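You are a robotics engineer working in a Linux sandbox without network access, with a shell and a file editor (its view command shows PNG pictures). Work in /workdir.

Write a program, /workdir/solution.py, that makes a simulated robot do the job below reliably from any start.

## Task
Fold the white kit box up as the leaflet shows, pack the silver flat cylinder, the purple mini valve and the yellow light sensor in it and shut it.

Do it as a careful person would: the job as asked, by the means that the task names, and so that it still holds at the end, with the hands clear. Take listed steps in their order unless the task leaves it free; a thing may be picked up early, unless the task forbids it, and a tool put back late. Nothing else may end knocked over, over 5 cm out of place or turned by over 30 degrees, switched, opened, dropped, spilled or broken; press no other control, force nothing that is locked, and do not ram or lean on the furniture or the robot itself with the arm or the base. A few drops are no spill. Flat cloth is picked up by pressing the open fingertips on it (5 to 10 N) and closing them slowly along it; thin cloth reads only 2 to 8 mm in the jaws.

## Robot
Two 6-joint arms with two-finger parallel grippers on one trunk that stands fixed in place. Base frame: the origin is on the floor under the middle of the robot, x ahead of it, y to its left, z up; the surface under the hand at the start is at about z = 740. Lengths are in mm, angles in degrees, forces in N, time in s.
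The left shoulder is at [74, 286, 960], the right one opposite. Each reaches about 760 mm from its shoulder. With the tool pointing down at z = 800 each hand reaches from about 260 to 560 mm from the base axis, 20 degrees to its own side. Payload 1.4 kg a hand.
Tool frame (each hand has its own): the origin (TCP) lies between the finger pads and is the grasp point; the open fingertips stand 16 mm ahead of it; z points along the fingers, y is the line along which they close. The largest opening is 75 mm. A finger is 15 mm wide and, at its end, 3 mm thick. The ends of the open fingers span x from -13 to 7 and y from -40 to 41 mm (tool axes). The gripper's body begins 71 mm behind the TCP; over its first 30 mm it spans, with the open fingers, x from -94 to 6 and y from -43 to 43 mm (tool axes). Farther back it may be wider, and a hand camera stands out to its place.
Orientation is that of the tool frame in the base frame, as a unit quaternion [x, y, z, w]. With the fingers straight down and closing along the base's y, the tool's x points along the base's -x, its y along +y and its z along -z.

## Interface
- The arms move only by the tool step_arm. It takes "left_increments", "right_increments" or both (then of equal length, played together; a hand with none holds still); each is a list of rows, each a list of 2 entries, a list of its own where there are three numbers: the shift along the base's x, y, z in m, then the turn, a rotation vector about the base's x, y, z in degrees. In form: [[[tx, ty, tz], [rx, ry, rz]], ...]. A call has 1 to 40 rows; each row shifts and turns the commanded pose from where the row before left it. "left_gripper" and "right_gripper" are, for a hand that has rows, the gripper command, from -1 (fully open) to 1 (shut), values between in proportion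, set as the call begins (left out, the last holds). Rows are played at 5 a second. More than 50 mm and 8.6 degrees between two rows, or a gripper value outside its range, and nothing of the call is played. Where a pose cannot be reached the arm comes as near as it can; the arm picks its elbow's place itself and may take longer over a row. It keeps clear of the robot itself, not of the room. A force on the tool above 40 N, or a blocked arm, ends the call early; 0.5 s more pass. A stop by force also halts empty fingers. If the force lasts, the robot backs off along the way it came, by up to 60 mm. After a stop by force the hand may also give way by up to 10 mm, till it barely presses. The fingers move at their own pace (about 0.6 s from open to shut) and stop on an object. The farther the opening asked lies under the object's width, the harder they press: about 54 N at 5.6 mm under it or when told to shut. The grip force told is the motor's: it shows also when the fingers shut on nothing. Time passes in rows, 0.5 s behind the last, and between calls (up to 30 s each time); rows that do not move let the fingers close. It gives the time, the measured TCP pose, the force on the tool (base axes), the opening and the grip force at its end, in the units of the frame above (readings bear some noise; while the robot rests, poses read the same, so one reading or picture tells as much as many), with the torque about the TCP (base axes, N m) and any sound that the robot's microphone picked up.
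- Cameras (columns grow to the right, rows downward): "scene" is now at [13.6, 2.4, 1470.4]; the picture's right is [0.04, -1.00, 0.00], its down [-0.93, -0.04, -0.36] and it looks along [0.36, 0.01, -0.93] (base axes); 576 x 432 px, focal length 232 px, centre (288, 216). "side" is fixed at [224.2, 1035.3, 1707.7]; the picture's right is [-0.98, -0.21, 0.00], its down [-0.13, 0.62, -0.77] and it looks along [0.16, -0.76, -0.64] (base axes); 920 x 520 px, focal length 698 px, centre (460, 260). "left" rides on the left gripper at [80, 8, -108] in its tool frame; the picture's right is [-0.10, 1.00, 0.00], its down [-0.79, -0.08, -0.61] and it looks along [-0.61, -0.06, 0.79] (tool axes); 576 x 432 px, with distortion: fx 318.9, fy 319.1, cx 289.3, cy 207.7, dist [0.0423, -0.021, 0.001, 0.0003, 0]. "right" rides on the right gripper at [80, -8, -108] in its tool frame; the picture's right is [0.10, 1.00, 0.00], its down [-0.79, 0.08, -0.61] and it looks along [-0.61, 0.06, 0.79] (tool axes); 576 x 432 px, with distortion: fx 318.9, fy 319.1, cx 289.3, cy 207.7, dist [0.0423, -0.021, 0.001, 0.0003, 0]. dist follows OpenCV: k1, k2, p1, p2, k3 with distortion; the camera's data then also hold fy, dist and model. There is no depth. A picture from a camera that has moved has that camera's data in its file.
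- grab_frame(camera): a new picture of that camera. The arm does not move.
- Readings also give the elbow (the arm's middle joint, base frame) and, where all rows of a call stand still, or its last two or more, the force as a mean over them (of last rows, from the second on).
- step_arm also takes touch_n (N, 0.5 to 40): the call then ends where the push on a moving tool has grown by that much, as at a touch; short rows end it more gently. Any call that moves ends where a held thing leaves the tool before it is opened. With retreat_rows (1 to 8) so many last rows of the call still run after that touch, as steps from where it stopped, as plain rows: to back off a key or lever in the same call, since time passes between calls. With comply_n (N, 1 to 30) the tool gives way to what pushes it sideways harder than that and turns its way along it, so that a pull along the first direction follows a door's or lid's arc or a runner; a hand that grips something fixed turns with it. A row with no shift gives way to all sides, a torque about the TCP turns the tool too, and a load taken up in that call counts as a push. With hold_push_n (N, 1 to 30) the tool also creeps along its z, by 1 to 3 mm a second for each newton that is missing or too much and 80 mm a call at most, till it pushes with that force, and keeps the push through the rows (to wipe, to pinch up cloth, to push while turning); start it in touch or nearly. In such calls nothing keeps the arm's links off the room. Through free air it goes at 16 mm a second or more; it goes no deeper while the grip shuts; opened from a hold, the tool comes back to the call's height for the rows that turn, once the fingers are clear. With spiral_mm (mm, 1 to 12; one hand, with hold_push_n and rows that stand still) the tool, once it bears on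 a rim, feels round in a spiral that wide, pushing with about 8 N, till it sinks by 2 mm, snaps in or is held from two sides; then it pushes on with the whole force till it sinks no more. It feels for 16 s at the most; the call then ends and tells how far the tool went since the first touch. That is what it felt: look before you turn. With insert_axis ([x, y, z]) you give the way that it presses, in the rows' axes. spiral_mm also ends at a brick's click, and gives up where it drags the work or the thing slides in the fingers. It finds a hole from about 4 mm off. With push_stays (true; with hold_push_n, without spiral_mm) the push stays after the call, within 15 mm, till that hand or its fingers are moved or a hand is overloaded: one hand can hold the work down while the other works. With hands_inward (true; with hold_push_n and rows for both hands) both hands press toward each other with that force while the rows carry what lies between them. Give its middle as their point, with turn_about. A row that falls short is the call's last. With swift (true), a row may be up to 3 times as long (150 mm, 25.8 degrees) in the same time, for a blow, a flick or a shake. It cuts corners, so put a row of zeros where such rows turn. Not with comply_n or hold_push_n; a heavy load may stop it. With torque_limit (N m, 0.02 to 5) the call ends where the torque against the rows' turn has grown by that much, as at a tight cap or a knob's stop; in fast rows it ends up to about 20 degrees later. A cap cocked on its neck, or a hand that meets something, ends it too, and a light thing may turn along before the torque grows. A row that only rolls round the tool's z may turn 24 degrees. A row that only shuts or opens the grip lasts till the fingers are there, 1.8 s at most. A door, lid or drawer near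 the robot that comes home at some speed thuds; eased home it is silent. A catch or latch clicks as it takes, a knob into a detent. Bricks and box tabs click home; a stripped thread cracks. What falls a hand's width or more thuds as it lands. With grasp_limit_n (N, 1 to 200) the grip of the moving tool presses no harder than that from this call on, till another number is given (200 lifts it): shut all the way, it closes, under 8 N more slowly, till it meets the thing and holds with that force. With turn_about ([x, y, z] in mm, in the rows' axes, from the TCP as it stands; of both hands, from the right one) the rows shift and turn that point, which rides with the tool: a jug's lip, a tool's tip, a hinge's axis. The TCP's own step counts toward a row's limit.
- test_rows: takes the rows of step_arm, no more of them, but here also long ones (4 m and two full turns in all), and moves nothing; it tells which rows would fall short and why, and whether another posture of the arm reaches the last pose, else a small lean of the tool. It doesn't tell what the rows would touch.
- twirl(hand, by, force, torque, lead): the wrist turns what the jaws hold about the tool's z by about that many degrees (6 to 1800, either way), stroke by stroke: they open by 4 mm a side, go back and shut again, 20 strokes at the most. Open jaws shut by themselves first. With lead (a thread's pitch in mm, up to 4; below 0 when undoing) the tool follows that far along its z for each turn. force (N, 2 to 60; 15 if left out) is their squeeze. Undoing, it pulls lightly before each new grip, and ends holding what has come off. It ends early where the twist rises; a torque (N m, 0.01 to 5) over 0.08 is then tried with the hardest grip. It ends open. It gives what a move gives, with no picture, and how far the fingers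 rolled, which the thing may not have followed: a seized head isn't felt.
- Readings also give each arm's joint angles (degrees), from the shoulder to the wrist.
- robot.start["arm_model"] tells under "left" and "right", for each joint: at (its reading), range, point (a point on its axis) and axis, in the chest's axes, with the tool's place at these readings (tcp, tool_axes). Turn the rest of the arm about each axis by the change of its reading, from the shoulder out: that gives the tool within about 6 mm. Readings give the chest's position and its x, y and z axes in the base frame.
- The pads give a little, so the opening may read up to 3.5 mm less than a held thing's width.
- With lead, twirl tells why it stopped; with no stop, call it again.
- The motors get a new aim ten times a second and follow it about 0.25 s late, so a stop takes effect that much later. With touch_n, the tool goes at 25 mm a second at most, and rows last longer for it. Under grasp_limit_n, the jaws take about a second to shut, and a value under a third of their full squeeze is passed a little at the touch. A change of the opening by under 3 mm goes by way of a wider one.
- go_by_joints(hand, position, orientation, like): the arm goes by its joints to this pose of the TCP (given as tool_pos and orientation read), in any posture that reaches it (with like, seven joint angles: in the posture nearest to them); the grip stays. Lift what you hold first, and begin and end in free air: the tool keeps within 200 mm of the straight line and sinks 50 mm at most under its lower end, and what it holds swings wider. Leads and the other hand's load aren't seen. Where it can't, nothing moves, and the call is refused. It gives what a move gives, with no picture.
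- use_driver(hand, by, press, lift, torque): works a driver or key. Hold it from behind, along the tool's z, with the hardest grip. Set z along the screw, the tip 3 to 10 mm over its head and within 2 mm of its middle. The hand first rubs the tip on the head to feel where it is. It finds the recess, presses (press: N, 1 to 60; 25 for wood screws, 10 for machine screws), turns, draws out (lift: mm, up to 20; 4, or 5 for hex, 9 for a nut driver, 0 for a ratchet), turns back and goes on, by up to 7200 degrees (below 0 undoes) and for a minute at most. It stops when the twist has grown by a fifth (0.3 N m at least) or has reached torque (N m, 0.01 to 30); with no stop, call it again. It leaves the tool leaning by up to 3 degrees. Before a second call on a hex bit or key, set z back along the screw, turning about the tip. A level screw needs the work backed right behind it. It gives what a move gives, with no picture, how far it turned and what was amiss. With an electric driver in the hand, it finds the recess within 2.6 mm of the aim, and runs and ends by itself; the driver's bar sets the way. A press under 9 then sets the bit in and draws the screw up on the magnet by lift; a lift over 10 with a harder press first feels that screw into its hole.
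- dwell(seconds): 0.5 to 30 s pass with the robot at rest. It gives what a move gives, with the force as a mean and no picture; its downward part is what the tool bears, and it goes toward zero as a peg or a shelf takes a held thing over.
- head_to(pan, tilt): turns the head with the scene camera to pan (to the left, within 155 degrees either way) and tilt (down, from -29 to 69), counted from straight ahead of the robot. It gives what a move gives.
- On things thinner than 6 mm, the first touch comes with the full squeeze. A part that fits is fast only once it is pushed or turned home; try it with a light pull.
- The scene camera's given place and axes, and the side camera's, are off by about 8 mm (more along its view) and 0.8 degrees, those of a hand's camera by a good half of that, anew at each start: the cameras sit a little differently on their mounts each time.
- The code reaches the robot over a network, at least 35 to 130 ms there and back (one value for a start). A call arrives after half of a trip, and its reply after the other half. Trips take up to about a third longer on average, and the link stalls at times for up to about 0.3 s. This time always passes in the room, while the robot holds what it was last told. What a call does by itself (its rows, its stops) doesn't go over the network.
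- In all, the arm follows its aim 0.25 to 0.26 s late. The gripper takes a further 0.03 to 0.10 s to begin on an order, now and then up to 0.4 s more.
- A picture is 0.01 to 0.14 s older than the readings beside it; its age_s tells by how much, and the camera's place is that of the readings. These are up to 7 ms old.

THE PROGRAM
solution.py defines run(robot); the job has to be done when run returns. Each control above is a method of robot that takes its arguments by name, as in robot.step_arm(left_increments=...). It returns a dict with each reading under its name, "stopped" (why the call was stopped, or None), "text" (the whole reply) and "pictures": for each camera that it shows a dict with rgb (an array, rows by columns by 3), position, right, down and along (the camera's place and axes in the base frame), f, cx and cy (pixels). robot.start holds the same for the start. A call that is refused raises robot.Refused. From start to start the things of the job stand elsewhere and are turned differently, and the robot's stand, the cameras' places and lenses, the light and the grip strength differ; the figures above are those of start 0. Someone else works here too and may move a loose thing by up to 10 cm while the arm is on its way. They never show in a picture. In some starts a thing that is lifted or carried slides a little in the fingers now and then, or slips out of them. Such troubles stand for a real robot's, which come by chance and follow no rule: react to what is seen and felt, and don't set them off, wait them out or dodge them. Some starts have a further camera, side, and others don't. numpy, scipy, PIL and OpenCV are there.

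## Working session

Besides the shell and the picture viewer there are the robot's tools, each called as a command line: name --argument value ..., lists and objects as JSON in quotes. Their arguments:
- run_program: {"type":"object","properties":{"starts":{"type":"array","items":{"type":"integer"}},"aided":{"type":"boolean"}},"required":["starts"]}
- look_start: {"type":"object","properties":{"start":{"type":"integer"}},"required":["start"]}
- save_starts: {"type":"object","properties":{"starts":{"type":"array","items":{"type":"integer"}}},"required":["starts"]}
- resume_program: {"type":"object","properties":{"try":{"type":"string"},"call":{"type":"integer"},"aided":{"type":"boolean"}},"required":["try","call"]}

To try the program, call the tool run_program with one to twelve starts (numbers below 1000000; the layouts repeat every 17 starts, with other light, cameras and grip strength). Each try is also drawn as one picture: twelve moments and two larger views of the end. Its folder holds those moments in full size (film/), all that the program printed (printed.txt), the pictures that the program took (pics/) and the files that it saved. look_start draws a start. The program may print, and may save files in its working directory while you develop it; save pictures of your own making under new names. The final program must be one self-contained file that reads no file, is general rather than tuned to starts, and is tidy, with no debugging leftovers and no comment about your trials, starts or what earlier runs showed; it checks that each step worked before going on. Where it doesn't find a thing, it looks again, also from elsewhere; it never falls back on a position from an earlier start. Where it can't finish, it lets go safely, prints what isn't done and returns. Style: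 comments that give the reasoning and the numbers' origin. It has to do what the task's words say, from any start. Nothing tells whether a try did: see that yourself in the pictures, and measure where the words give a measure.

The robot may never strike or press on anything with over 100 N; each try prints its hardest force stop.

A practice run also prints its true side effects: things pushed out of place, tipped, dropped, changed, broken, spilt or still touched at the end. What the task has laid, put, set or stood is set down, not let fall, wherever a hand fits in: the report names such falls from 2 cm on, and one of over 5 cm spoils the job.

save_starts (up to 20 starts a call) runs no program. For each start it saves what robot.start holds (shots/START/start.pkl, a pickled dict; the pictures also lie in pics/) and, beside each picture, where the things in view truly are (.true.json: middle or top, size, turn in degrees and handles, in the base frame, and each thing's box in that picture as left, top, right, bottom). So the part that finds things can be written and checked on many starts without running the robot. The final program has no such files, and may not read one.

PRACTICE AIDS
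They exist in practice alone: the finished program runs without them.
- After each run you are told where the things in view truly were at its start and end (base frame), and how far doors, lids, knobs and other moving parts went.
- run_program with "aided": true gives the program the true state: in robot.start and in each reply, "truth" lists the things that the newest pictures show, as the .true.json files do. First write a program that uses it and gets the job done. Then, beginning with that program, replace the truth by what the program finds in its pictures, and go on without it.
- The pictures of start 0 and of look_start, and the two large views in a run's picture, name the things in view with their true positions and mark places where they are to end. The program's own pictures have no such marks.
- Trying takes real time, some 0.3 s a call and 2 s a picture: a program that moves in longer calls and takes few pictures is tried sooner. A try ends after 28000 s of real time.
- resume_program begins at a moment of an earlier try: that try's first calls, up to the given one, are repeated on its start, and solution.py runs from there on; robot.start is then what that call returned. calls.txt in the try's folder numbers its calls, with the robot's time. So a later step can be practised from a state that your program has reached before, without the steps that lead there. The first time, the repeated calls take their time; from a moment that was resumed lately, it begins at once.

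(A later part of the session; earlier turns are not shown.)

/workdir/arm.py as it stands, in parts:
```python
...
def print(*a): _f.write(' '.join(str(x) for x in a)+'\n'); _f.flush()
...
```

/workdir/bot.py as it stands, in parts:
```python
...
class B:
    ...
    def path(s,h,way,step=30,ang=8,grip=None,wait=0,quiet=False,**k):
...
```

View /workdir/v/a.png

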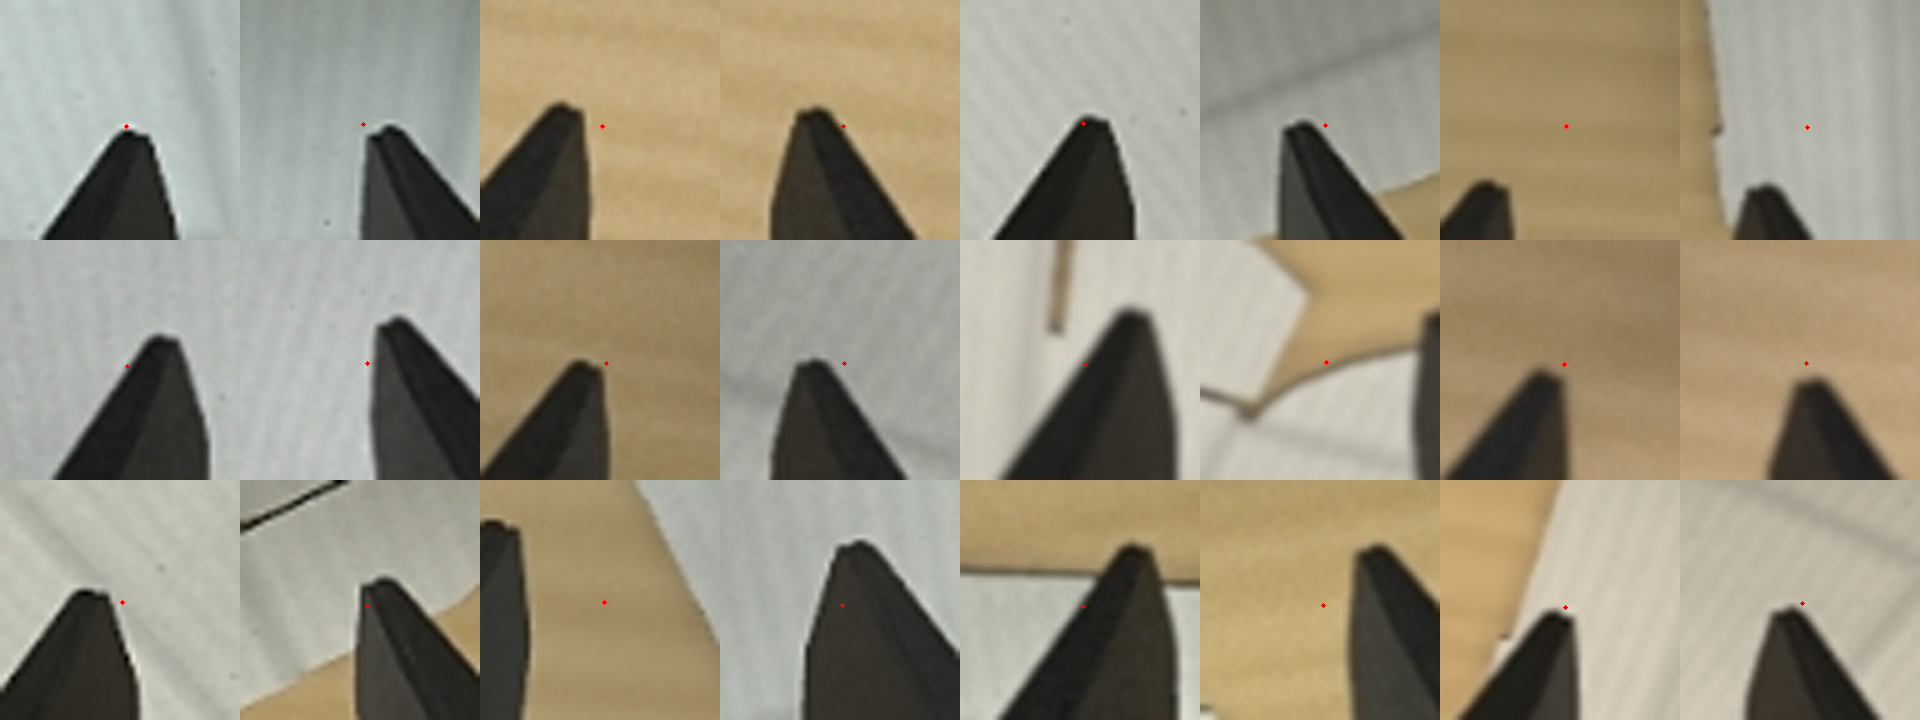

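```bash
cd /workdir; ls; cat kin.py
```

```text
arm.py
bot.py
calib_outline.py
cam.py
crop.py
e.py
errfit.py
ident.py
kin.py
last
lg
lib0.py
model.py
mont.py
pics
runs
shots
solution.py
start0
t.py
v
import numpy as np, cv2, pickle
from scipy.spatial.transform import Rotation as Rot
np.set_printoptions(precision=1,suppress=True,linewidth=200)
def RV(v): return Rot.from_rotvec(np.radians(np.asarray(v,float))).as_matrix()
def RX(a): return RV([a,0,0])
def RY(a): return RV([0,a,0])
def RZ(a): return RV([0,0,a])
def rotvec(R): return np.degrees(Rot.from_matrix(R).as_rotvec())
DOWN=np.array([[-1.,0,0],[0,1,0],[0,0,-1]])
SIDE={'left':1,'right':-1}
LIM=np.array([[-148,173],[-88,118],[2,175],[-88,88],[2,178],[-118,118]],float)
def ik(h,p,R):
    s=SIDE[h]; x,z=R[:,0],R[:,2]
    W=np.asarray(p,float)-44*x-166.3*z-[60,300*s,960]
    az=np.arctan2(W[1],W[0]); e=np.array([np.cos(az),np.sin(az),0]); n=np.array([-e[1],e[0],0])
    pitch=np.arctan2(-z[2],z@e)
    yaw=np.arcsin(np.clip(z@n,-1,1))
    r=W@e-20-74*np.cos(pitch); hgt=W[2]+74*np.sin(pitch)
    a,b=264.,np.hypot(245,60); d=np.hypot(r,hgt)
    c=(a*a+b*b-d*d)/(2*a*b)
    if abs(c)>1: return None
    inner=np.arccos(c); up=np.arctan2(hgt,r)+np.arccos((a*a+d*d-b*b)/(2*a*d))
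    q2=90-np.degrees(up)
    fore=np.degrees(up-(np.pi-inner))-np.degrees(np.arctan2(60,245))
    q3=90-fore-q2
    q4=np.degrees(pitch)+fore
    x0=-(e*np.sin(pitch)+np.array([0,0,1])*np.cos(pitch))
    roll=np.degrees(np.arctan2(np.cross(x0,x)@z,x0@x))
    return np.array([-s*np.degrees(az),q2,q3,q4,90+s*np.degrees(yaw),-s*roll])
def margin(h,p,R):
    q=ik(h,p,R)
    if q is None: return -99.
    m=np.minimum(q-LIM[:,0],LIM[:,1]-q); m[2]=min(m[2],q[2]-20)
    return m.min()
def tool(az,tilt=0,roll=0):
    """z leans by tilt toward azimuth az; roll 0 has the camera on the near/lower side"""
    return RZ(az)@RY(-tilt)@DOWN@RZ(roll)
def azim(h,p): return np.degrees(np.arctan2(p[1]-300*SIDE[h],p[0]-60))
def fk(h,q):
    """TCP, tool axes and the Jacobian (mm and radians) at joint angles q in degrees"""
    s=SIDE[h]; R=np.eye(3); p=np.array([60.,300*s,960]); ax=[];pt=[]
    for a,ang,off in (([0,0,-s],q[0],[20,0,0]),([0,1,0],q[1],[0,0,264]),([0,1,0],q[2]-90,[245,0,60]),([0,1,0],q[3],[74,0,0]),([0,0,s],q[4]-90,[0,0,0]),([-s,0,0],q[5],[166.3,0,-44])):
        ax.append(R@a); pt.append(p); R=R@RV(np.array(a)*ang); p=p+R@off
    ax=np.array(ax); pt=np.array(pt)
    return p,R@np.array([[0,0,1],[0,1,0],[-1,0,0.]]),np.vstack([np.cross(ax,p-pt).T,ax.T])
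def joints(last,h): return np.delete(np.array(last[h+'_joint angles'],float),2)
```

```bash
cd /workdir; cat arm.py; cat e.py; cat cam.py; cat model.py; cat calib_outline.py; cat errfit.py
```

```text
KP=np.array([80,80,80,10,10,10.]); FRICTION=np.array([.25,1.25,.75,.55,.55,.55]); TIP=16.
class Arm:
    def __init__(s,hand,reading):
        s.h=hand; s.offset=np.zeros(6); s.sag=np.zeros(6); s.give=np.zeros(6); s.point=np.array([0,0,TIP])
        s.way=np.zeros(6); s.q=None; s.load=np.zeros(3); s.qcmd=None
        s.read(reading); s.resync()
    def read(s,r):
        s.p=np.array(r[s.h+'_tool_pos'],float); s.R=Rot.from_quat(r[s.h+'_orientation']).as_matrix()
        q=ik(s.h,s.p,s.R); qj=joints(r,s.h); q=q if q is not None and abs(q-qj).max()<.7 else qj
        if s.qcmd is not None:
            s.slid=np.where(abs(q-s.q)>.25,np.sign(q-s.q),0)
            w=1/(FRICTION*np.where(s.slid==0,.7,.4)+.05); A=np.degrees(s.jac(q).T/1000/KP[:,None])
            s.load=np.linalg.lstsq(A*w[:,None],(s.qcmd-q-s.slid*FRICTION*.8)*w,rcond=None)[0]
        s.q=q; s.gap=r[s.h+'_finger_gap']; s.F=np.array(r[s.h+'_ft_force'],float)
    def resync(s):
        s.cmd=(s.p,s.R); s.qcmd=s.q.copy(); s.qdes=s.q.copy(); s.way[:]=0; s.force=np.zeros(3); s.load=np.zeros(3); s.aim=s.tip()
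    def use(s,point):
        s.aim=(s.aim[0]+s.aim[1]@(np.asarray(point,float)-s.point),s.aim[1]); s.point=np.array(point,float)
    def jac(s,q):
        p,R,J=fk(s.h,q); return J[:3]+np.cross(J[3:].T,R@s.point).T
    def bend(s,q,F): return s.offset+s.sag*fk(s.h,q)[2][2]/1000-s.give*(s.jac(q).T@F)/1000
    def tip(s):
        p,R,_=fk(s.h,s.q+s.bend(s.q,s.load)); return p+R@s.point,R
    def solve(s,p,R,F=np.zeros(3)):
        q=ik(s.h,p-R@s.point,R)
        assert q is not None and margin(s.h,p-R@s.point,R)>0,('unreachable',s.h,p,q)
        return q-s.bend(q-s.bend(q,F),F)
    def command(s,q,force):
        s.way=np.clip(s.way+(q-s.qdes)/.2,-1,1); s.qdes=q; s.force=force
        return q+s.way*FRICTION+np.degrees(s.jac(q).T@force/1000/KP)
    def line(s,way,step=25,ang=6):
        """joint commands along straight lines through way: (tip, axes[, force])"""
        out=[]
        for w in way:
            p,R=np.asarray(w[0],float),w[1]; F=np.asarray(w[2],float) if len(w)>2 else np.zeros(3)
            p0,R0=s.aim; F0=s.force; rv=rotvec(R@R0.T)
            n=int(max(1,np.ceil(np.linalg.norm(p-p0)/step),np.ceil(np.linalg.norm(rv)/ang),np.ceil(np.linalg.norm(F-F0)/4)))
            for t in np.arange(1,n+1)/n: out.append(s.command(s.solve(p0+t*(p-p0),RV(t*rv)@R0,F0+t*(F-F0)),F0+t*(F-F0)))
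            s.aim=(p,R)
        return out
    def swing(s,p,R):
        q0,q1=s.qdes,s.solve(np.asarray(p,float),R); n=int(max(1,np.ceil((abs(q1-q0)/[4,4,5,7,7,7]).max())))
        s.aim=(np.asarray(p,float),R)
        return [s.command(q0+t*(q1-q0),np.zeros(3)) for t in np.arange(1,n+1)/n]
    def rows(s,qs):
        rows=[]
        for q in qs:
            p,R,_=fk(s.h,q); d,w=p-s.cmd[0],rotvec(R@s.cmd[1].T)
            n=int(max(1,np.ceil(np.linalg.norm(d)/48),np.ceil(np.linalg.norm(w)/8.4)))
            rows+=[[(d/n/1000).tolist(),(w/n).tolist()]]*n; s.cmd=(p,R); s.qcmd=q
        return rows
STILL=[[0,0,0],[0,0,0]]
class Stop(Exception): pass
class Rig:
    def __init__(s,robot):
        s.r=robot; s.last=robot.start; s.arm={h:Arm(h,robot.start) for h in SIDE}; s.n=0; s.log=[]
    def play(s,plans,grip=None,wait=1,**k):
        rows={h:s.arm[h].rows(q) for h,q in plans.items()}; n=max(len(r) for r in rows.values())+wait
        for h in rows: rows[h]+=[STILL]*(n-len(rows[h]))
        for h,g in (grip or {}).items(): k[h+'_gripper']=1-g/37.5
        for i in range(0,n,40):
            s.last=s.r.step_arm(**{h+'_increments':r[i:i+40] for h,r in rows.items()},**k); s.n+=1
            for a in s.arm.values(): a.read(s.last)
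            if s.last['stopped'] or 'out of reach' in s.last['text'] or 'fell short' in s.last['text']:
                print('STOP',s.extra())
                for h in (s.arm if s.last['stopped'] else rows): s.arm[h].resync()
                raise Stop()
        if s.extra(): print('   note',s.extra())
        return True
    def extra(s):
        known=('stops so far','time','left_','right_','chest','head pan','left joints allow','right joints allow')
        return [l[:250] for l in s.last['text'].split('\n') if not l.startswith(known)] or ''
    def move(s,h,*way,step=25,ang=6,gap=None,wait=1,**k):
        return s.play({h:s.arm[h].line(way,step,ang)},None if gap is None else {h:gap},wait,**k)
    def swing(s,h,p,R,gap=None,wait=1): return s.play({h:s.arm[h].swing(p,R)},None if gap is None else {h:gap},wait)
    def say(s,h,tag=''):
        a=s.arm[h]; p,R=a.tip(); print(s.n,h[0],tag,'tip',p,'err',p-a.aim[0],rotvec(R@a.aim[1].T),'load',a.load,'gap',a.gap)
    def pic(s,cam,tag=''):
        r=s.r.grab_frame(camera=cam); s.n+=1; s.truth=r.get('truth')
        s.log.append(dict(n=s.n,tag=tag,cam=cam,pic=r['pictures'][cam],last={k:v for k,v in s.last.items() if k not in('pictures',)},truth=r.get('truth'),load={h:a.load for h,a in s.arm.items()}))
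        if s.truth: s.last['truth']=s.truth
        return r['pictures'][cam]
    def save(s): pickle.dump(s.log,open('log.pkl','wb'))
def boxpose(b):
    t={x['name']:x for x in b.last['truth']}['white kit box']; return np.array(t['centre'][:2]+[740.]),RZ(t['yaw'])
def ang(b): return {t['name'][14:]:t['now'] for t in b.last['truth'] if 'now' in t}
def state(b,m=1.5):
    t={x['name']:x for x in b.last['truth']}.get('white kit box',{})
    short=lambda k:''.join(w[0] for w in k.split()[:-1])+k.split()[-1]
    return f"box {t.get('centre')} {t.get('yaw')} {t.get('tilt') or ''} "+' '.join(f'{short(k)}={v:.0f}' for k,v in sorted(ang(b).items()) if abs(v)>m)
_f=open('log.txt','w')
def print(*a): _f.write(' '.join(str(x) for x in a)+'\n'); _f.flush()
def run(robot):
    b=Rig(robot)
    try: main(b)
    except (Stop,AssertionError) as e: print('END',repr(e)); b.pic('side')
    finally: b.save()
def main(b):
    A=b.arm['right']; H=b.arm['left']; b.pic('side')
    c,Rb=boxpose(b); G=70; O=np.zeros(3)
    RL=RX(-25)@DOWN; L=c+Rb@[0,25,2]
    b.move('left',(L+[0,0,25],RL),gap=0)
    b.move('left',(L,RL),(L,RL,[0,0,-22]),step=8); b.say('left')
    def rep(t):
        c,Rb=boxpose(b); q=Rb.T@(A.tip()[0]-c)-O
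        print(b.n,t,q,'load',A.load,state(b)); return q
    def go(t,*w,step=4): b.move('right',*w,step=step); return rep(t)
    for s,name in ((1,'right side'),(-1,'left side')):
        M=np.array([s,1,1]); O[:]=0
        def at(p,F=(0,0,0),tilt=8): return (c+Rb@(M*p+O),Rb@RY(s*tilt)@tool(90,20),Rb@(M*F))
        A.use([0,s*G/2*np.sign(at([0,0,0])[1][0,1]),16])
        b.swing('right',*at([150,-50,80])[:2],gap=G); go('over',at([150,-50,9]),step=25)
        go('down',at([149,-50,1],[0,0,-7]))
        go('slide',at([138,-50,0],[-6,0,-5]))
        q=go('push',at([136,-50,-1],[-12,0,-5])); O[:]=q-M*[140,-50,0]; b.pic('right')
        def arc(a,f,g,r=48.5,tilt=8):
            t=np.radians(a); e=np.array([np.cos(t),0,np.sin(t)]); n=np.array([-e[2],0,e[0]])
            return at(np.array([91.5,-50,0])+r*e,-f*e+n*g,tilt)
        go('a8',arc(3,11,1),arc(8,11,2)); go('a20',arc(20,10,3)); go('a35',arc(35,8,4)); b.pic('right')
        if ang(b)[name]>15:
            go('a60',arc(48,5,4),arc(60,3,4,46)); go('a90',arc(75,2,4,44),arc(90,1,4,42),step=6); b.pic('side')
            go('a130',arc(110,0,4,41),arc(130,0,4,40,15),step=6); go('a170',arc(150,0,5,40,15),arc(170,0,12,40,15),step=6)
            b.r.dwell(seconds=3); b.pic('side')
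            go('back',arc(150,0,3,40,15),arc(120,0,2,42),arc(90,0,0,44),arc(70,0,0,50),step=10)
        O[:]=0; go('up',at([110,-50,80]),step=20)
    b.pic('side')
class Cam:
    def __init__(s,pic):
        s.p=np.array(pic['position'],float)
        u,_,vt=np.linalg.svd(np.array([pic['right'],pic['down'],pic['along']],float).T); s.R=u@vt
        s.f=np.array([pic['f'],pic.get('fy',pic['f'])],float); s.c=np.array([pic['cx'],pic['cy']],float)
        s.dist=np.array(pic.get('dist',np.zeros(5)),float); s.rgb=pic['rgb']
    def project(s,P,p=None,R=None):
        X=(np.asarray(P,float)-(s.p if p is None else p))@(s.R if R is None else R)
        z=np.maximum(X[...,2],1e-3); x=X[...,0]/z; y=X[...,1]/z; r=np.minimum(x*x+y*y,2.5)
        k1,k2,p1,p2,k3=s.dist; g=1+r*(k1+r*(k2+r*k3))
        return np.stack([x*g+2*p1*x*y+p2*(r+2*x*x),y*g+p1*(r+2*y*y)+2*p2*x*y],-1)*s.f+s.c
def _sym(pts): return pts+[(-u,v) for u,v in pts[::-1]]
def _panels():
    P={'base':(None,_sym([(91.5,-81.5),(91.5,81.5)]),None,None),
       'back':('base',_sym([(91.5,81.5),(91.5,129.5)]),(0,81.5),(0,1)),
       'lid':('back',_sym([(87,129.5),(87,282.6)]),(0,129.5),(0,1)),
       'flap':('lid',_sym([(84,282.6),(74,322)]),(0,282.6),(0,1)),
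       'front':('base',_sym([(91.5,-129.5),(91.5,-81.5)]),(0,-81.5),(0,-1)),
       'top':('front',_sym([(87,-136.4),(87,-129.5)]),(0,-129.5),(0,-1)),
       'inner':('top',_sym([(87,-181),(87,-136.4)]),(0,-136.4),(0,-1))}
    for s,k in((1,'+'),(-1,'-')):
        m=lambda pts:[(s*u,v) for u,v in pts][::s]
        P['side'+k]=('base',m([(91.5,-78.3),(140,-78.3),(140,78.3),(91.5,78.3)]),(91.5*s,0),(s,0))
        P['fear'+k]=('side'+k,m([(94,-136.5),(129,-136.5),(138.5,-119),(138.5,-78.3),(94,-78.3)]),(0,-78.3),(0,-1))
        P['bear'+k]=('side'+k,m([(94,78.3),(138.5,78.3),(138.5,114),(129,132.5),(94,132.5)]),(0,78.3),(0,1))
        P['wing'+k]=('lid',m([(87,136),(97,139),(107,146),(118,160),(127,178),(127,255),(87,274)]),(87*s,0),(s,0))
    return {n:(p,np.array(poly,float),h,d) for n,(p,poly,h,d) in P.items()}
PANELS=_panels()
# bundle adjustment of the half outline over many hand pictures of the flat blank
from kin import *
exec(open('cam.py').read())
from scipy.optimize import least_squares
from scipy.ndimage import map_coordinates
import scipy.sparse as sp
H=np.array([(0,-181),(28,-181),(29,-184),(61,-184),(62,-181),(87,-181),(87,-129.5),(91.5,-129.5),(91.5,-81.5),(94,-78.3),(94,-136.5),(129,-136.5),(138.5,-119),(138.5,-78.3),(140,-78.3),(140,78.3),(138.5,78.3),(138.5,114),(129,132.5),(94,132.5),(94,78.3),(91.5,81.5),(91.5,129.5),(87,129.5),(87,136),(97,139),(107,146),(118,160),(127,178),(127,255),(87,274),(88,282.6),(84,282.6),(74,322),(0,322)],float)
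SL=np.array([(27,-74.5),(63,-74.5),(63,-79),(27,-79)],float)
V0=np.vstack([H,SL]); n=len(H)
E=[(i,i+1) for i in range(n-1)]+[(n+i,n+(i+1)%4) for i in range(4)]
S=[(a,b,t,s) for a,b in E for s in(1,-1) for L in [np.linalg.norm(V0[a]-V0[b])] if L>6 for t in np.linspace(2/L,1-2/L,max(2,int(L/4)))]
A,Bi,T,SG=[np.array(x) for x in zip(*S)]
def pts(V):
    p=V[A]*(1-T[:,None])+V[Bi]*T[:,None]; d=V[Bi]-V[A]; nn=np.c_[d[:,1],-d[:,0]]; nn/=np.linalg.norm(nn,axis=1)[:,None]
    m=np.c_[SG,np.ones(len(SG))]; return np.c_[p*m,0*T],np.c_[nn*m,0*T]
def white(rgb):
    f=cv2.GaussianBlur(rgb.astype(np.float32),(0,0),0.7); return f[...,2]-0.45*f[...,0],f.max(2)
def match(cam,W,p,R,P,N,rng):
    x=cam.project(P,p,R); t=cam.project(P+np.cross([0,0,1],N)*.5,p,R)-x; nn=np.c_[t[:,1],-t[:,0]]; nn/=np.linalg.norm(nn,axis=1)[:,None]+1e-9
    nn*=np.sign(((cam.project(P+N*.5,p,R)-x)*nn).sum(1))[:,None]
    k=np.arange(-rng-1,rng+1.01,.5); X=x[:,None]+k[None,:,None]*nn[:,None]
    w=map_coordinates(W[0],[X[...,1],X[...,0]],order=1,cval=np.nan); v=map_coordinates(W[1],[X[...,1],X[...,0]],order=1,cval=np.nan)
    g=np.nan_to_num(w[:,:-4]-w[:,4:]); g[~(cv2.erode(np.nan_to_num(v),np.ones((1,9)))[:,2:-2]>(60 if rng>4 else 0))]=0
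    j=np.clip((g*(1-.3*(k[2:-2]/rng)**2)).argmax(1),1,g.shape[1]-2); i=np.arange(len(x))
    a,b,c=g[i,j-1],g[i,j],g[i,j+1]; o=k[2:-2][j]+.5*np.clip(.5*(a-c)/np.minimum(a-2*b+c,-1e-6),-1,1)
    ok=(b>14)&(((P-p)@R)[:,2]>40)
    return ok,x+o[:,None]*nn,nn
def fit(cam,W,p,R,P,N,rngs):
    for rng in rngs:
        ok,y,nn=match(cam,W,p,R,P,N,rng)
        f=lambda z:np.r_[((cam.project(P[ok],p+z[:3],RV(z[3:])@R)-y[ok])*nn[ok]).sum(1),z*.1]
        z=least_squares(f,np.zeros(6),loss='cauchy',f_scale=max(.5,rng/6)).x; p,R=p+z[:3],RV(z[3:])@R
    return p,R,ok,y,nn,f(z)[:-6]
if __name__=='__main__':
    views=[]
    for d in ('runs/003_start0','runs/007_start9'):
        for e in pickle.load(open(d+'/log.pkl','rb')):
            if 'pic' in e and e['tag'] in('blank',''):
                c,a=([336,-121,743],-.75) if 'start0' in d else ([349,-75.4,743],1.7)
                cam=Cam(e['pic']); Rb=RZ(a); W=white(cam.rgb); P,N=pts(V0)
                p0,R0=Rb.T@(cam.p-c),Rb.T@cam.R
                best=None
                for dz in ((0,0,0),(2,0,0),(-2,0,0),(0,2,0),(0,-2,0)):
                    r=fit(cam,W,p0,RV(dz)@R0,P,N,(25,16,10,6,4,3)); sc=(abs(r[5])<1).sum()
                    if best is None or sc>best[0]: best=(sc,r)
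                if best[0]>70: views.append([cam,W,best[1][0],best[1][1],e,c,Rb])
    V=V0.copy()
    for it in range(4):
        P,N=pts(V); M=[]
        for v in views:
            v[2],v[3],ok,y,nn,_=fit(*v[:4],P,N,(3,2.5)); M.append((ok,y,nn))
        def f(z):
            Vz=V0+z[:V0.size].reshape(-1,2); P,_=pts(Vz); o=[]
            for v,(ok,y,nn),c in zip(views,M,z[V0.size:].reshape(-1,6)):
                o.append(((v[0].project(P[ok],v[2]+c[:3],RV(c[3:])@v[3])-y[ok])*nn[ok]).sum(1))
            return np.r_[np.hstack(o),z[:V0.size]*.3,(Vz[14:16,0]-140)*30,(Vz[-5,1]-322)*30,(Vz[[14,15],1]-[-78.3,78.3])*30,(Vz[[8,21],1]-[-81.5,81.5])*3]
        r=least_squares(f,np.r_[(V-V0).ravel(),np.zeros(6*len(views))],loss='soft_l1',f_scale=.4,max_nfev=12)
        V=V0+r.x[:V0.size].reshape(-1,2)
        for v,c in zip(views,r.x[V0.size:].reshape(-1,6)): v[2],v[3]=v[2]+c[:3],RV(c[3:])@v[3]
        print(len(views),np.median(abs(r.fun)))
    print([tuple(x) for x in V.round(1).tolist()])
    out=[]
    for cam,W,p,R,e,c,Rb in views:
        h=e['cam']; pw,Rw=Rb@p+c,Rb@R; dR=Rw@cam.R.T; tcp=np.array(e['last'][h+'_tool_pos']); Q=Rot.from_quat(e['last'][h+'_orientation']).as_matrix()
        dt=pw+dR@(tcp-cam.p)-tcp
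        print(h[0],joints(e['last'],h).round(0),'dTCP',dt,'rot',rotvec(dR),'tool axes',Q.T@dt,Q.T@rotvec(dR))
        out.append((h,e['last'],dt,dR,c))
    pickle.dump(out,open('v/errs.pkl','wb'))
from kin import *
from scipy.optimize import least_squares
np.set_printoptions(precision=2)
D=pickle.load(open('v/errs.pkl','rb'))
def grav(h,q):
    p,R,J=fk(h,q); return J[2]/1000
for h in ('left','right'):
    S=[d for d in D if d[0]==h and d[4][0]==349]
    for mode in ('off','off+mount','off+mount+sag','off+mount+gain','off+mount+sag+lash'):
        def f(z,raw=False):
            o=[]
            for _,l,dt,dR,c in S:
                p=np.array(l[h+'_tool_pos']); Q=Rot.from_quat(l[h+'_orientation']).as_matrix(); q=ik(h,p,Q)
                _,_,J=fk(h,q); w=np.r_[np.array(l[h+'_ft_force'])/1000,0,0,0]
                dq=z[:6]+z[12:18]*grav(h,q)*('sag' in mode)+z[18:24]*(q-[45,35,80,50,90,0])/50*('gain' in mode)+z[24:30]*np.tanh(J.T@w)*('lash' in mode)
                p2,Q2,_=fk(h,q+dq)
                m=z[6:12]*('mount' in mode)
                p2=p2+Q2@m[:3]+z[30:33]+np.cross(np.radians([0,0,z[33]]),p-c); Q2=RZ(z[33])@Q2@RV(m[3:])
                o.append(np.r_[p2-p-dt,rotvec(Q2@(dR@Q).T)*4])
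            o=np.array(o)
            return o if raw else np.r_[o.ravel(),z[:6]/3,z[6:9]/4,z[9:12]/.4,z[12:18]/5,z[18:30]/2,z[30:33]*2,z[33]*4]
        z=least_squares(f,np.zeros(34)).x
        print(h,mode,'rms',np.sqrt((f(z,1)**2).mean(0))/[1,1,1,4,4,4],'\n    off',z[:6],'mount',z[6:12],'sag',z[12:18] if 'sag' in mode else '',z[18:24] if 'gain' in mode else '',z[24:30] if 'lash' in mode else '')
L=pickle.load(open('runs/007_start9/log.pkl','rb'))
for h in ('left','right'): print(h,[e['last'][h+'_tool_pos'] for e in L if e.get('hand')==h][-8])
```

View /workdir/start0/pics/000_scene.png

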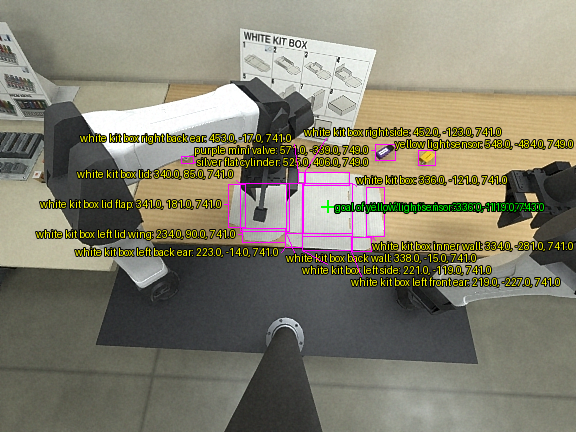

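View /workdir/start0/pics/000_side.png

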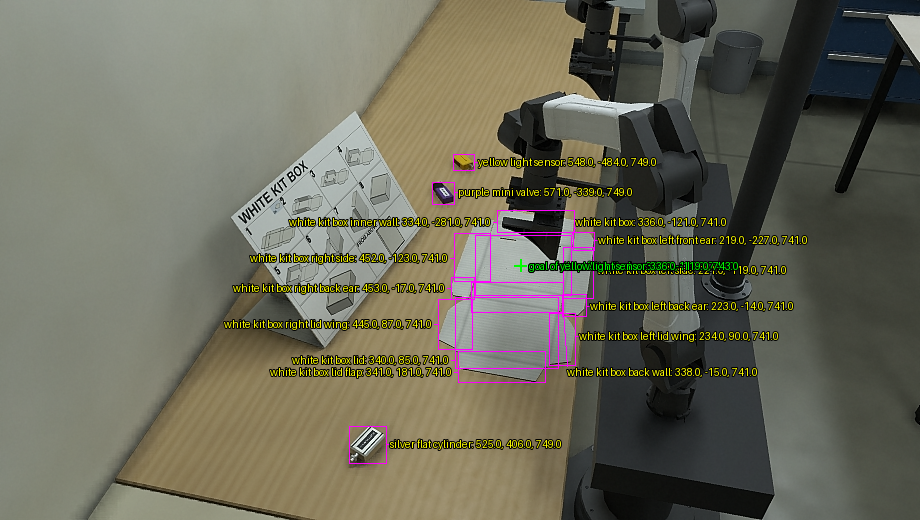

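```bash
cd /workdir; ls runs; cat mont.py crop.py lg last; for d in runs/01[5-9]* runs/02*; do echo $d $(ls $d/pics | grep -c png); done; python3 - <<'E'
import json
print(json.dumps(json.load(open('shots/0/pics/000_scene.true.json')) if __import__('os').path.exists('shots/0/pics/000_scene.true.json') else __import__('os').listdir('shots/0'))[:3000])
E
```

```text
002_start0
003_start0
004_start0
005_start0
006_start0
007_start0
007_start9
008_start0
009_start0
010_start0
011_start0
012_start0
013_start0
014_start0
015_start0
016_start0
017_start0
018_start0
019_start0
020_start0
021_start0
022_start0
023_start0
import sys,cv2,numpy as np
def mont(files,out,cols=3,scale=1.0,rot=False,label=True):
    ims=[]
    for f in files:
        im=cv2.imread(f) if isinstance(f,str) else f
        if rot and isinstance(f,str) and ('left' in f or 'right' in f): im=im[::-1,::-1].copy()
        if scale!=1: im=cv2.resize(im,None,fx=scale,fy=scale,interpolation=cv2.INTER_CUBIC if scale>1 else cv2.INTER_AREA)
        if label and isinstance(f,str): cv2.putText(im,f.split('/')[-1][:-4],(4,14),0,0.5,(0,0,255),1)
        ims.append(im)
    h=max(i.shape[0] for i in ims); w=max(i.shape[1] for i in ims)
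    rows=(len(ims)+cols-1)//cols
    M=np.zeros((rows*h,cols*w,3),np.uint8)
    for k,i in enumerate(ims): M[k//cols*h:k//cols*h+i.shape[0],k%cols*w:k%cols*w+i.shape[1]]=i
    cv2.imwrite(out,M)
if __name__=='__main__':
    mont(sys.argv[4:],sys.argv[1],int(sys.argv[2]),float(sys.argv[3]),rot=True)
from mont import *
import glob,sys
d=sorted(glob.glob('runs/*'))[-1]
f=[x for x in sorted(glob.glob(d+'/pics/*.png')) if '/000_' not in x]
a=int(sys.argv[1]) if len(sys.argv)>1 else 0; n=int(sys.argv[2]) if len(sys.argv)>2 else 8
def one(x):
    im=cv2.imread(x)
    im=cv2.resize(im[150:375,380:680],(440,330),interpolation=cv2.INTER_CUBIC) if 'side' in x else cv2.resize(im[100:325,138:438],(440,330),interpolation=cv2.INTER_CUBIC) if 'scene' in x else cv2.resize(im[::-1,::-1],(440,330),interpolation=cv2.INTER_AREA)
    cv2.putText(im,x.split('/')[-1][:-4],(4,14),0,0.5,(0,0,255),1); return im
print(len(f)); mont([one(x) for x in f[a:][:n]],'v/a.png',4)
#!/bin/bash
python3 - "$@" <<'P'
import sys,glob,re
d=sorted(glob.glob('/workdir/runs/*'))[-1] if len(sys.argv)<2 else sys.argv[1]
t=open(d+'/log.txt').read().replace('\n      box',' | box').replace('.0,',',').replace('.0]',']').replace(' tilt 0','')
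print(re.sub(r'\[ +','[',re.sub(' +',' ',t)))
P
#!/bin/bash
ls -d /workdir/runs/* | tail -${1:-1}
runs/015_start0 8
runs/016_start0 8
runs/017_start0 7
runs/018_start0 7
runs/019_start0 13
runs/020_start0 13
runs/021_start0 8
runs/022_start0 7
runs/023_start0 6
{"time_s": 0.0, "things": [{"name": "white kit box", "centre": [336.0, -121.0, 741.0], "size": [183.0, 163.0, 3.0], "yaw": -1.0, "tilt": 0, "foot_top_z": [740.0, 743.0], "box": [302, 183, 352, 236]}, {"name": "silver flat cylinder", "centre": [525.0, 406.0, 749.0], "size": [68.0, 36.0, 19.0], "yaw": 67.0, "tilt": 0, "foot_top_z": [740.0, 759.0], "box": [181, 156, 193, 163]}, {"name": "white kit box inside", "top": [336.0, -119.0, 743.0], "size": [156.0, 126.0], "yaw": -1.0}, {"name": "purple mini valve", "centre": [571.0, -339.0, 749.0], "size": [72.0, 28.0, 18.0], "yaw": -53.0, "tilt": 0, "foot_top_z": [740.0, 758.0], "box": [375, 144, 395, 160]}, {"name": "yellow light sensor", "centre": [548.0, -484.0, 749.0], "size": [63.0, 32.0, 18.0], "yaw": 134.0, "tilt": 0, "foot_top_z": [740.0, 758.0], "box": [418, 150, 435, 165]}, {"name": "white kit box left lid wing", "centre": [234.0, 90.0, 741.0], "handles": [[221.0, 101.0, 741.0]], "moves": "turns", "axis": [0.01, 1.0, 0.0], "pivot": [253.0, 87.0, 741.0], "now": 0.0, "shut_open": [90.0, 0.0], "box": [242, 228, 285, 242]}, {"name": "white kit box left back ear", "centre": [223.0, -14.0, 741.0], "handles": [[233.0, 6.0, 741.0]], "moves": "turns", "axis": [1.0, -0.01, 0.0], "pivot": [221.0, -41.0, 741.0], "now": 0.0, "shut_open": [90.0, 0.0], "box": [285, 233, 302, 247]}, {"name": "white kit box lid", "centre": [340.0, 85.0, 741.0], "moves": "turns", "axis": [1.0, -0.01, 0.0], "pivot": [338.0, 9.0, 741.0], "now": 0.0, "shut_open": [90.0, 0.0], "box": [240, 183, 289, 231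]}, {"name": "white kit box back wall", "centre": [338.0, -15.0, 741.0], "moves": "turns", "axis": [1.0, -0.01, 0.0], "pivot": [338.0, -39.0, 741.0], "now": -0.0, "shut_open": [90.0, 0.0], "box": [286, 183, 303, 233]}, {"name": "white kit box lid flap", "centre": [341.0, 181.0, 741.0], "handles": [[341.0, 194.0, 741.0]], "moves": "turns", "axis": [1.0, -0.01, 0.0], "pivot": [341.0, 162.0, 741.0], "now": 0.0, "shut_open": [90.0, 0.0], "box": [228, 184, 245, 227]}, {"name": "white kit box left side", "centre": [221.0, -119.0, 741.0], "moves": "turns", "axis": [0.01, 1.0, 0.0], "pivot": [245.0, -120.0, 741.0], "now": 0.0, "shut_open": [90.0, 0.0], "box": [302, 233, 352, 250]}, {"name": "white kit box right lid wing", "centre": [445.0, 87.0, 741.0], "handles": [[459.0, 98.0, 741.0]], "moves": "turns", "axis": [-0.01, -1.0, 0.0], "pivot": [426.0, 84.0, 741.0], "now": 0.0, "shut_open": [90.0, 0.0]}, {"name": "white kit box right back ear", "centre": [453.0, -17.0, 741.0], "handles": [[450.0, 3.0, 741.0]], "moves": "turns", "axis": [1.0, -0.01, 0.0], "pivot": [454.0, -44.0, 741.0], "now": 0.0, "shut_open": [90.0, 0.0], "box": [298, 172, 305, 183]}, {"name": "white kit box right side", "centre": [452.0, -123.0, 741.0], "moves": "turns", "axis": [-0.01, -1.0, 0.0], "pivot": [428.0, -122.0, 741.0], "now": 0.0, "shut_open": [90.0, 0.0], "box": [304, 172, 349, 185]}, {"name": "white kit box left front ear", "centre": [219.0, -227.0, 741.0], "handle
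```

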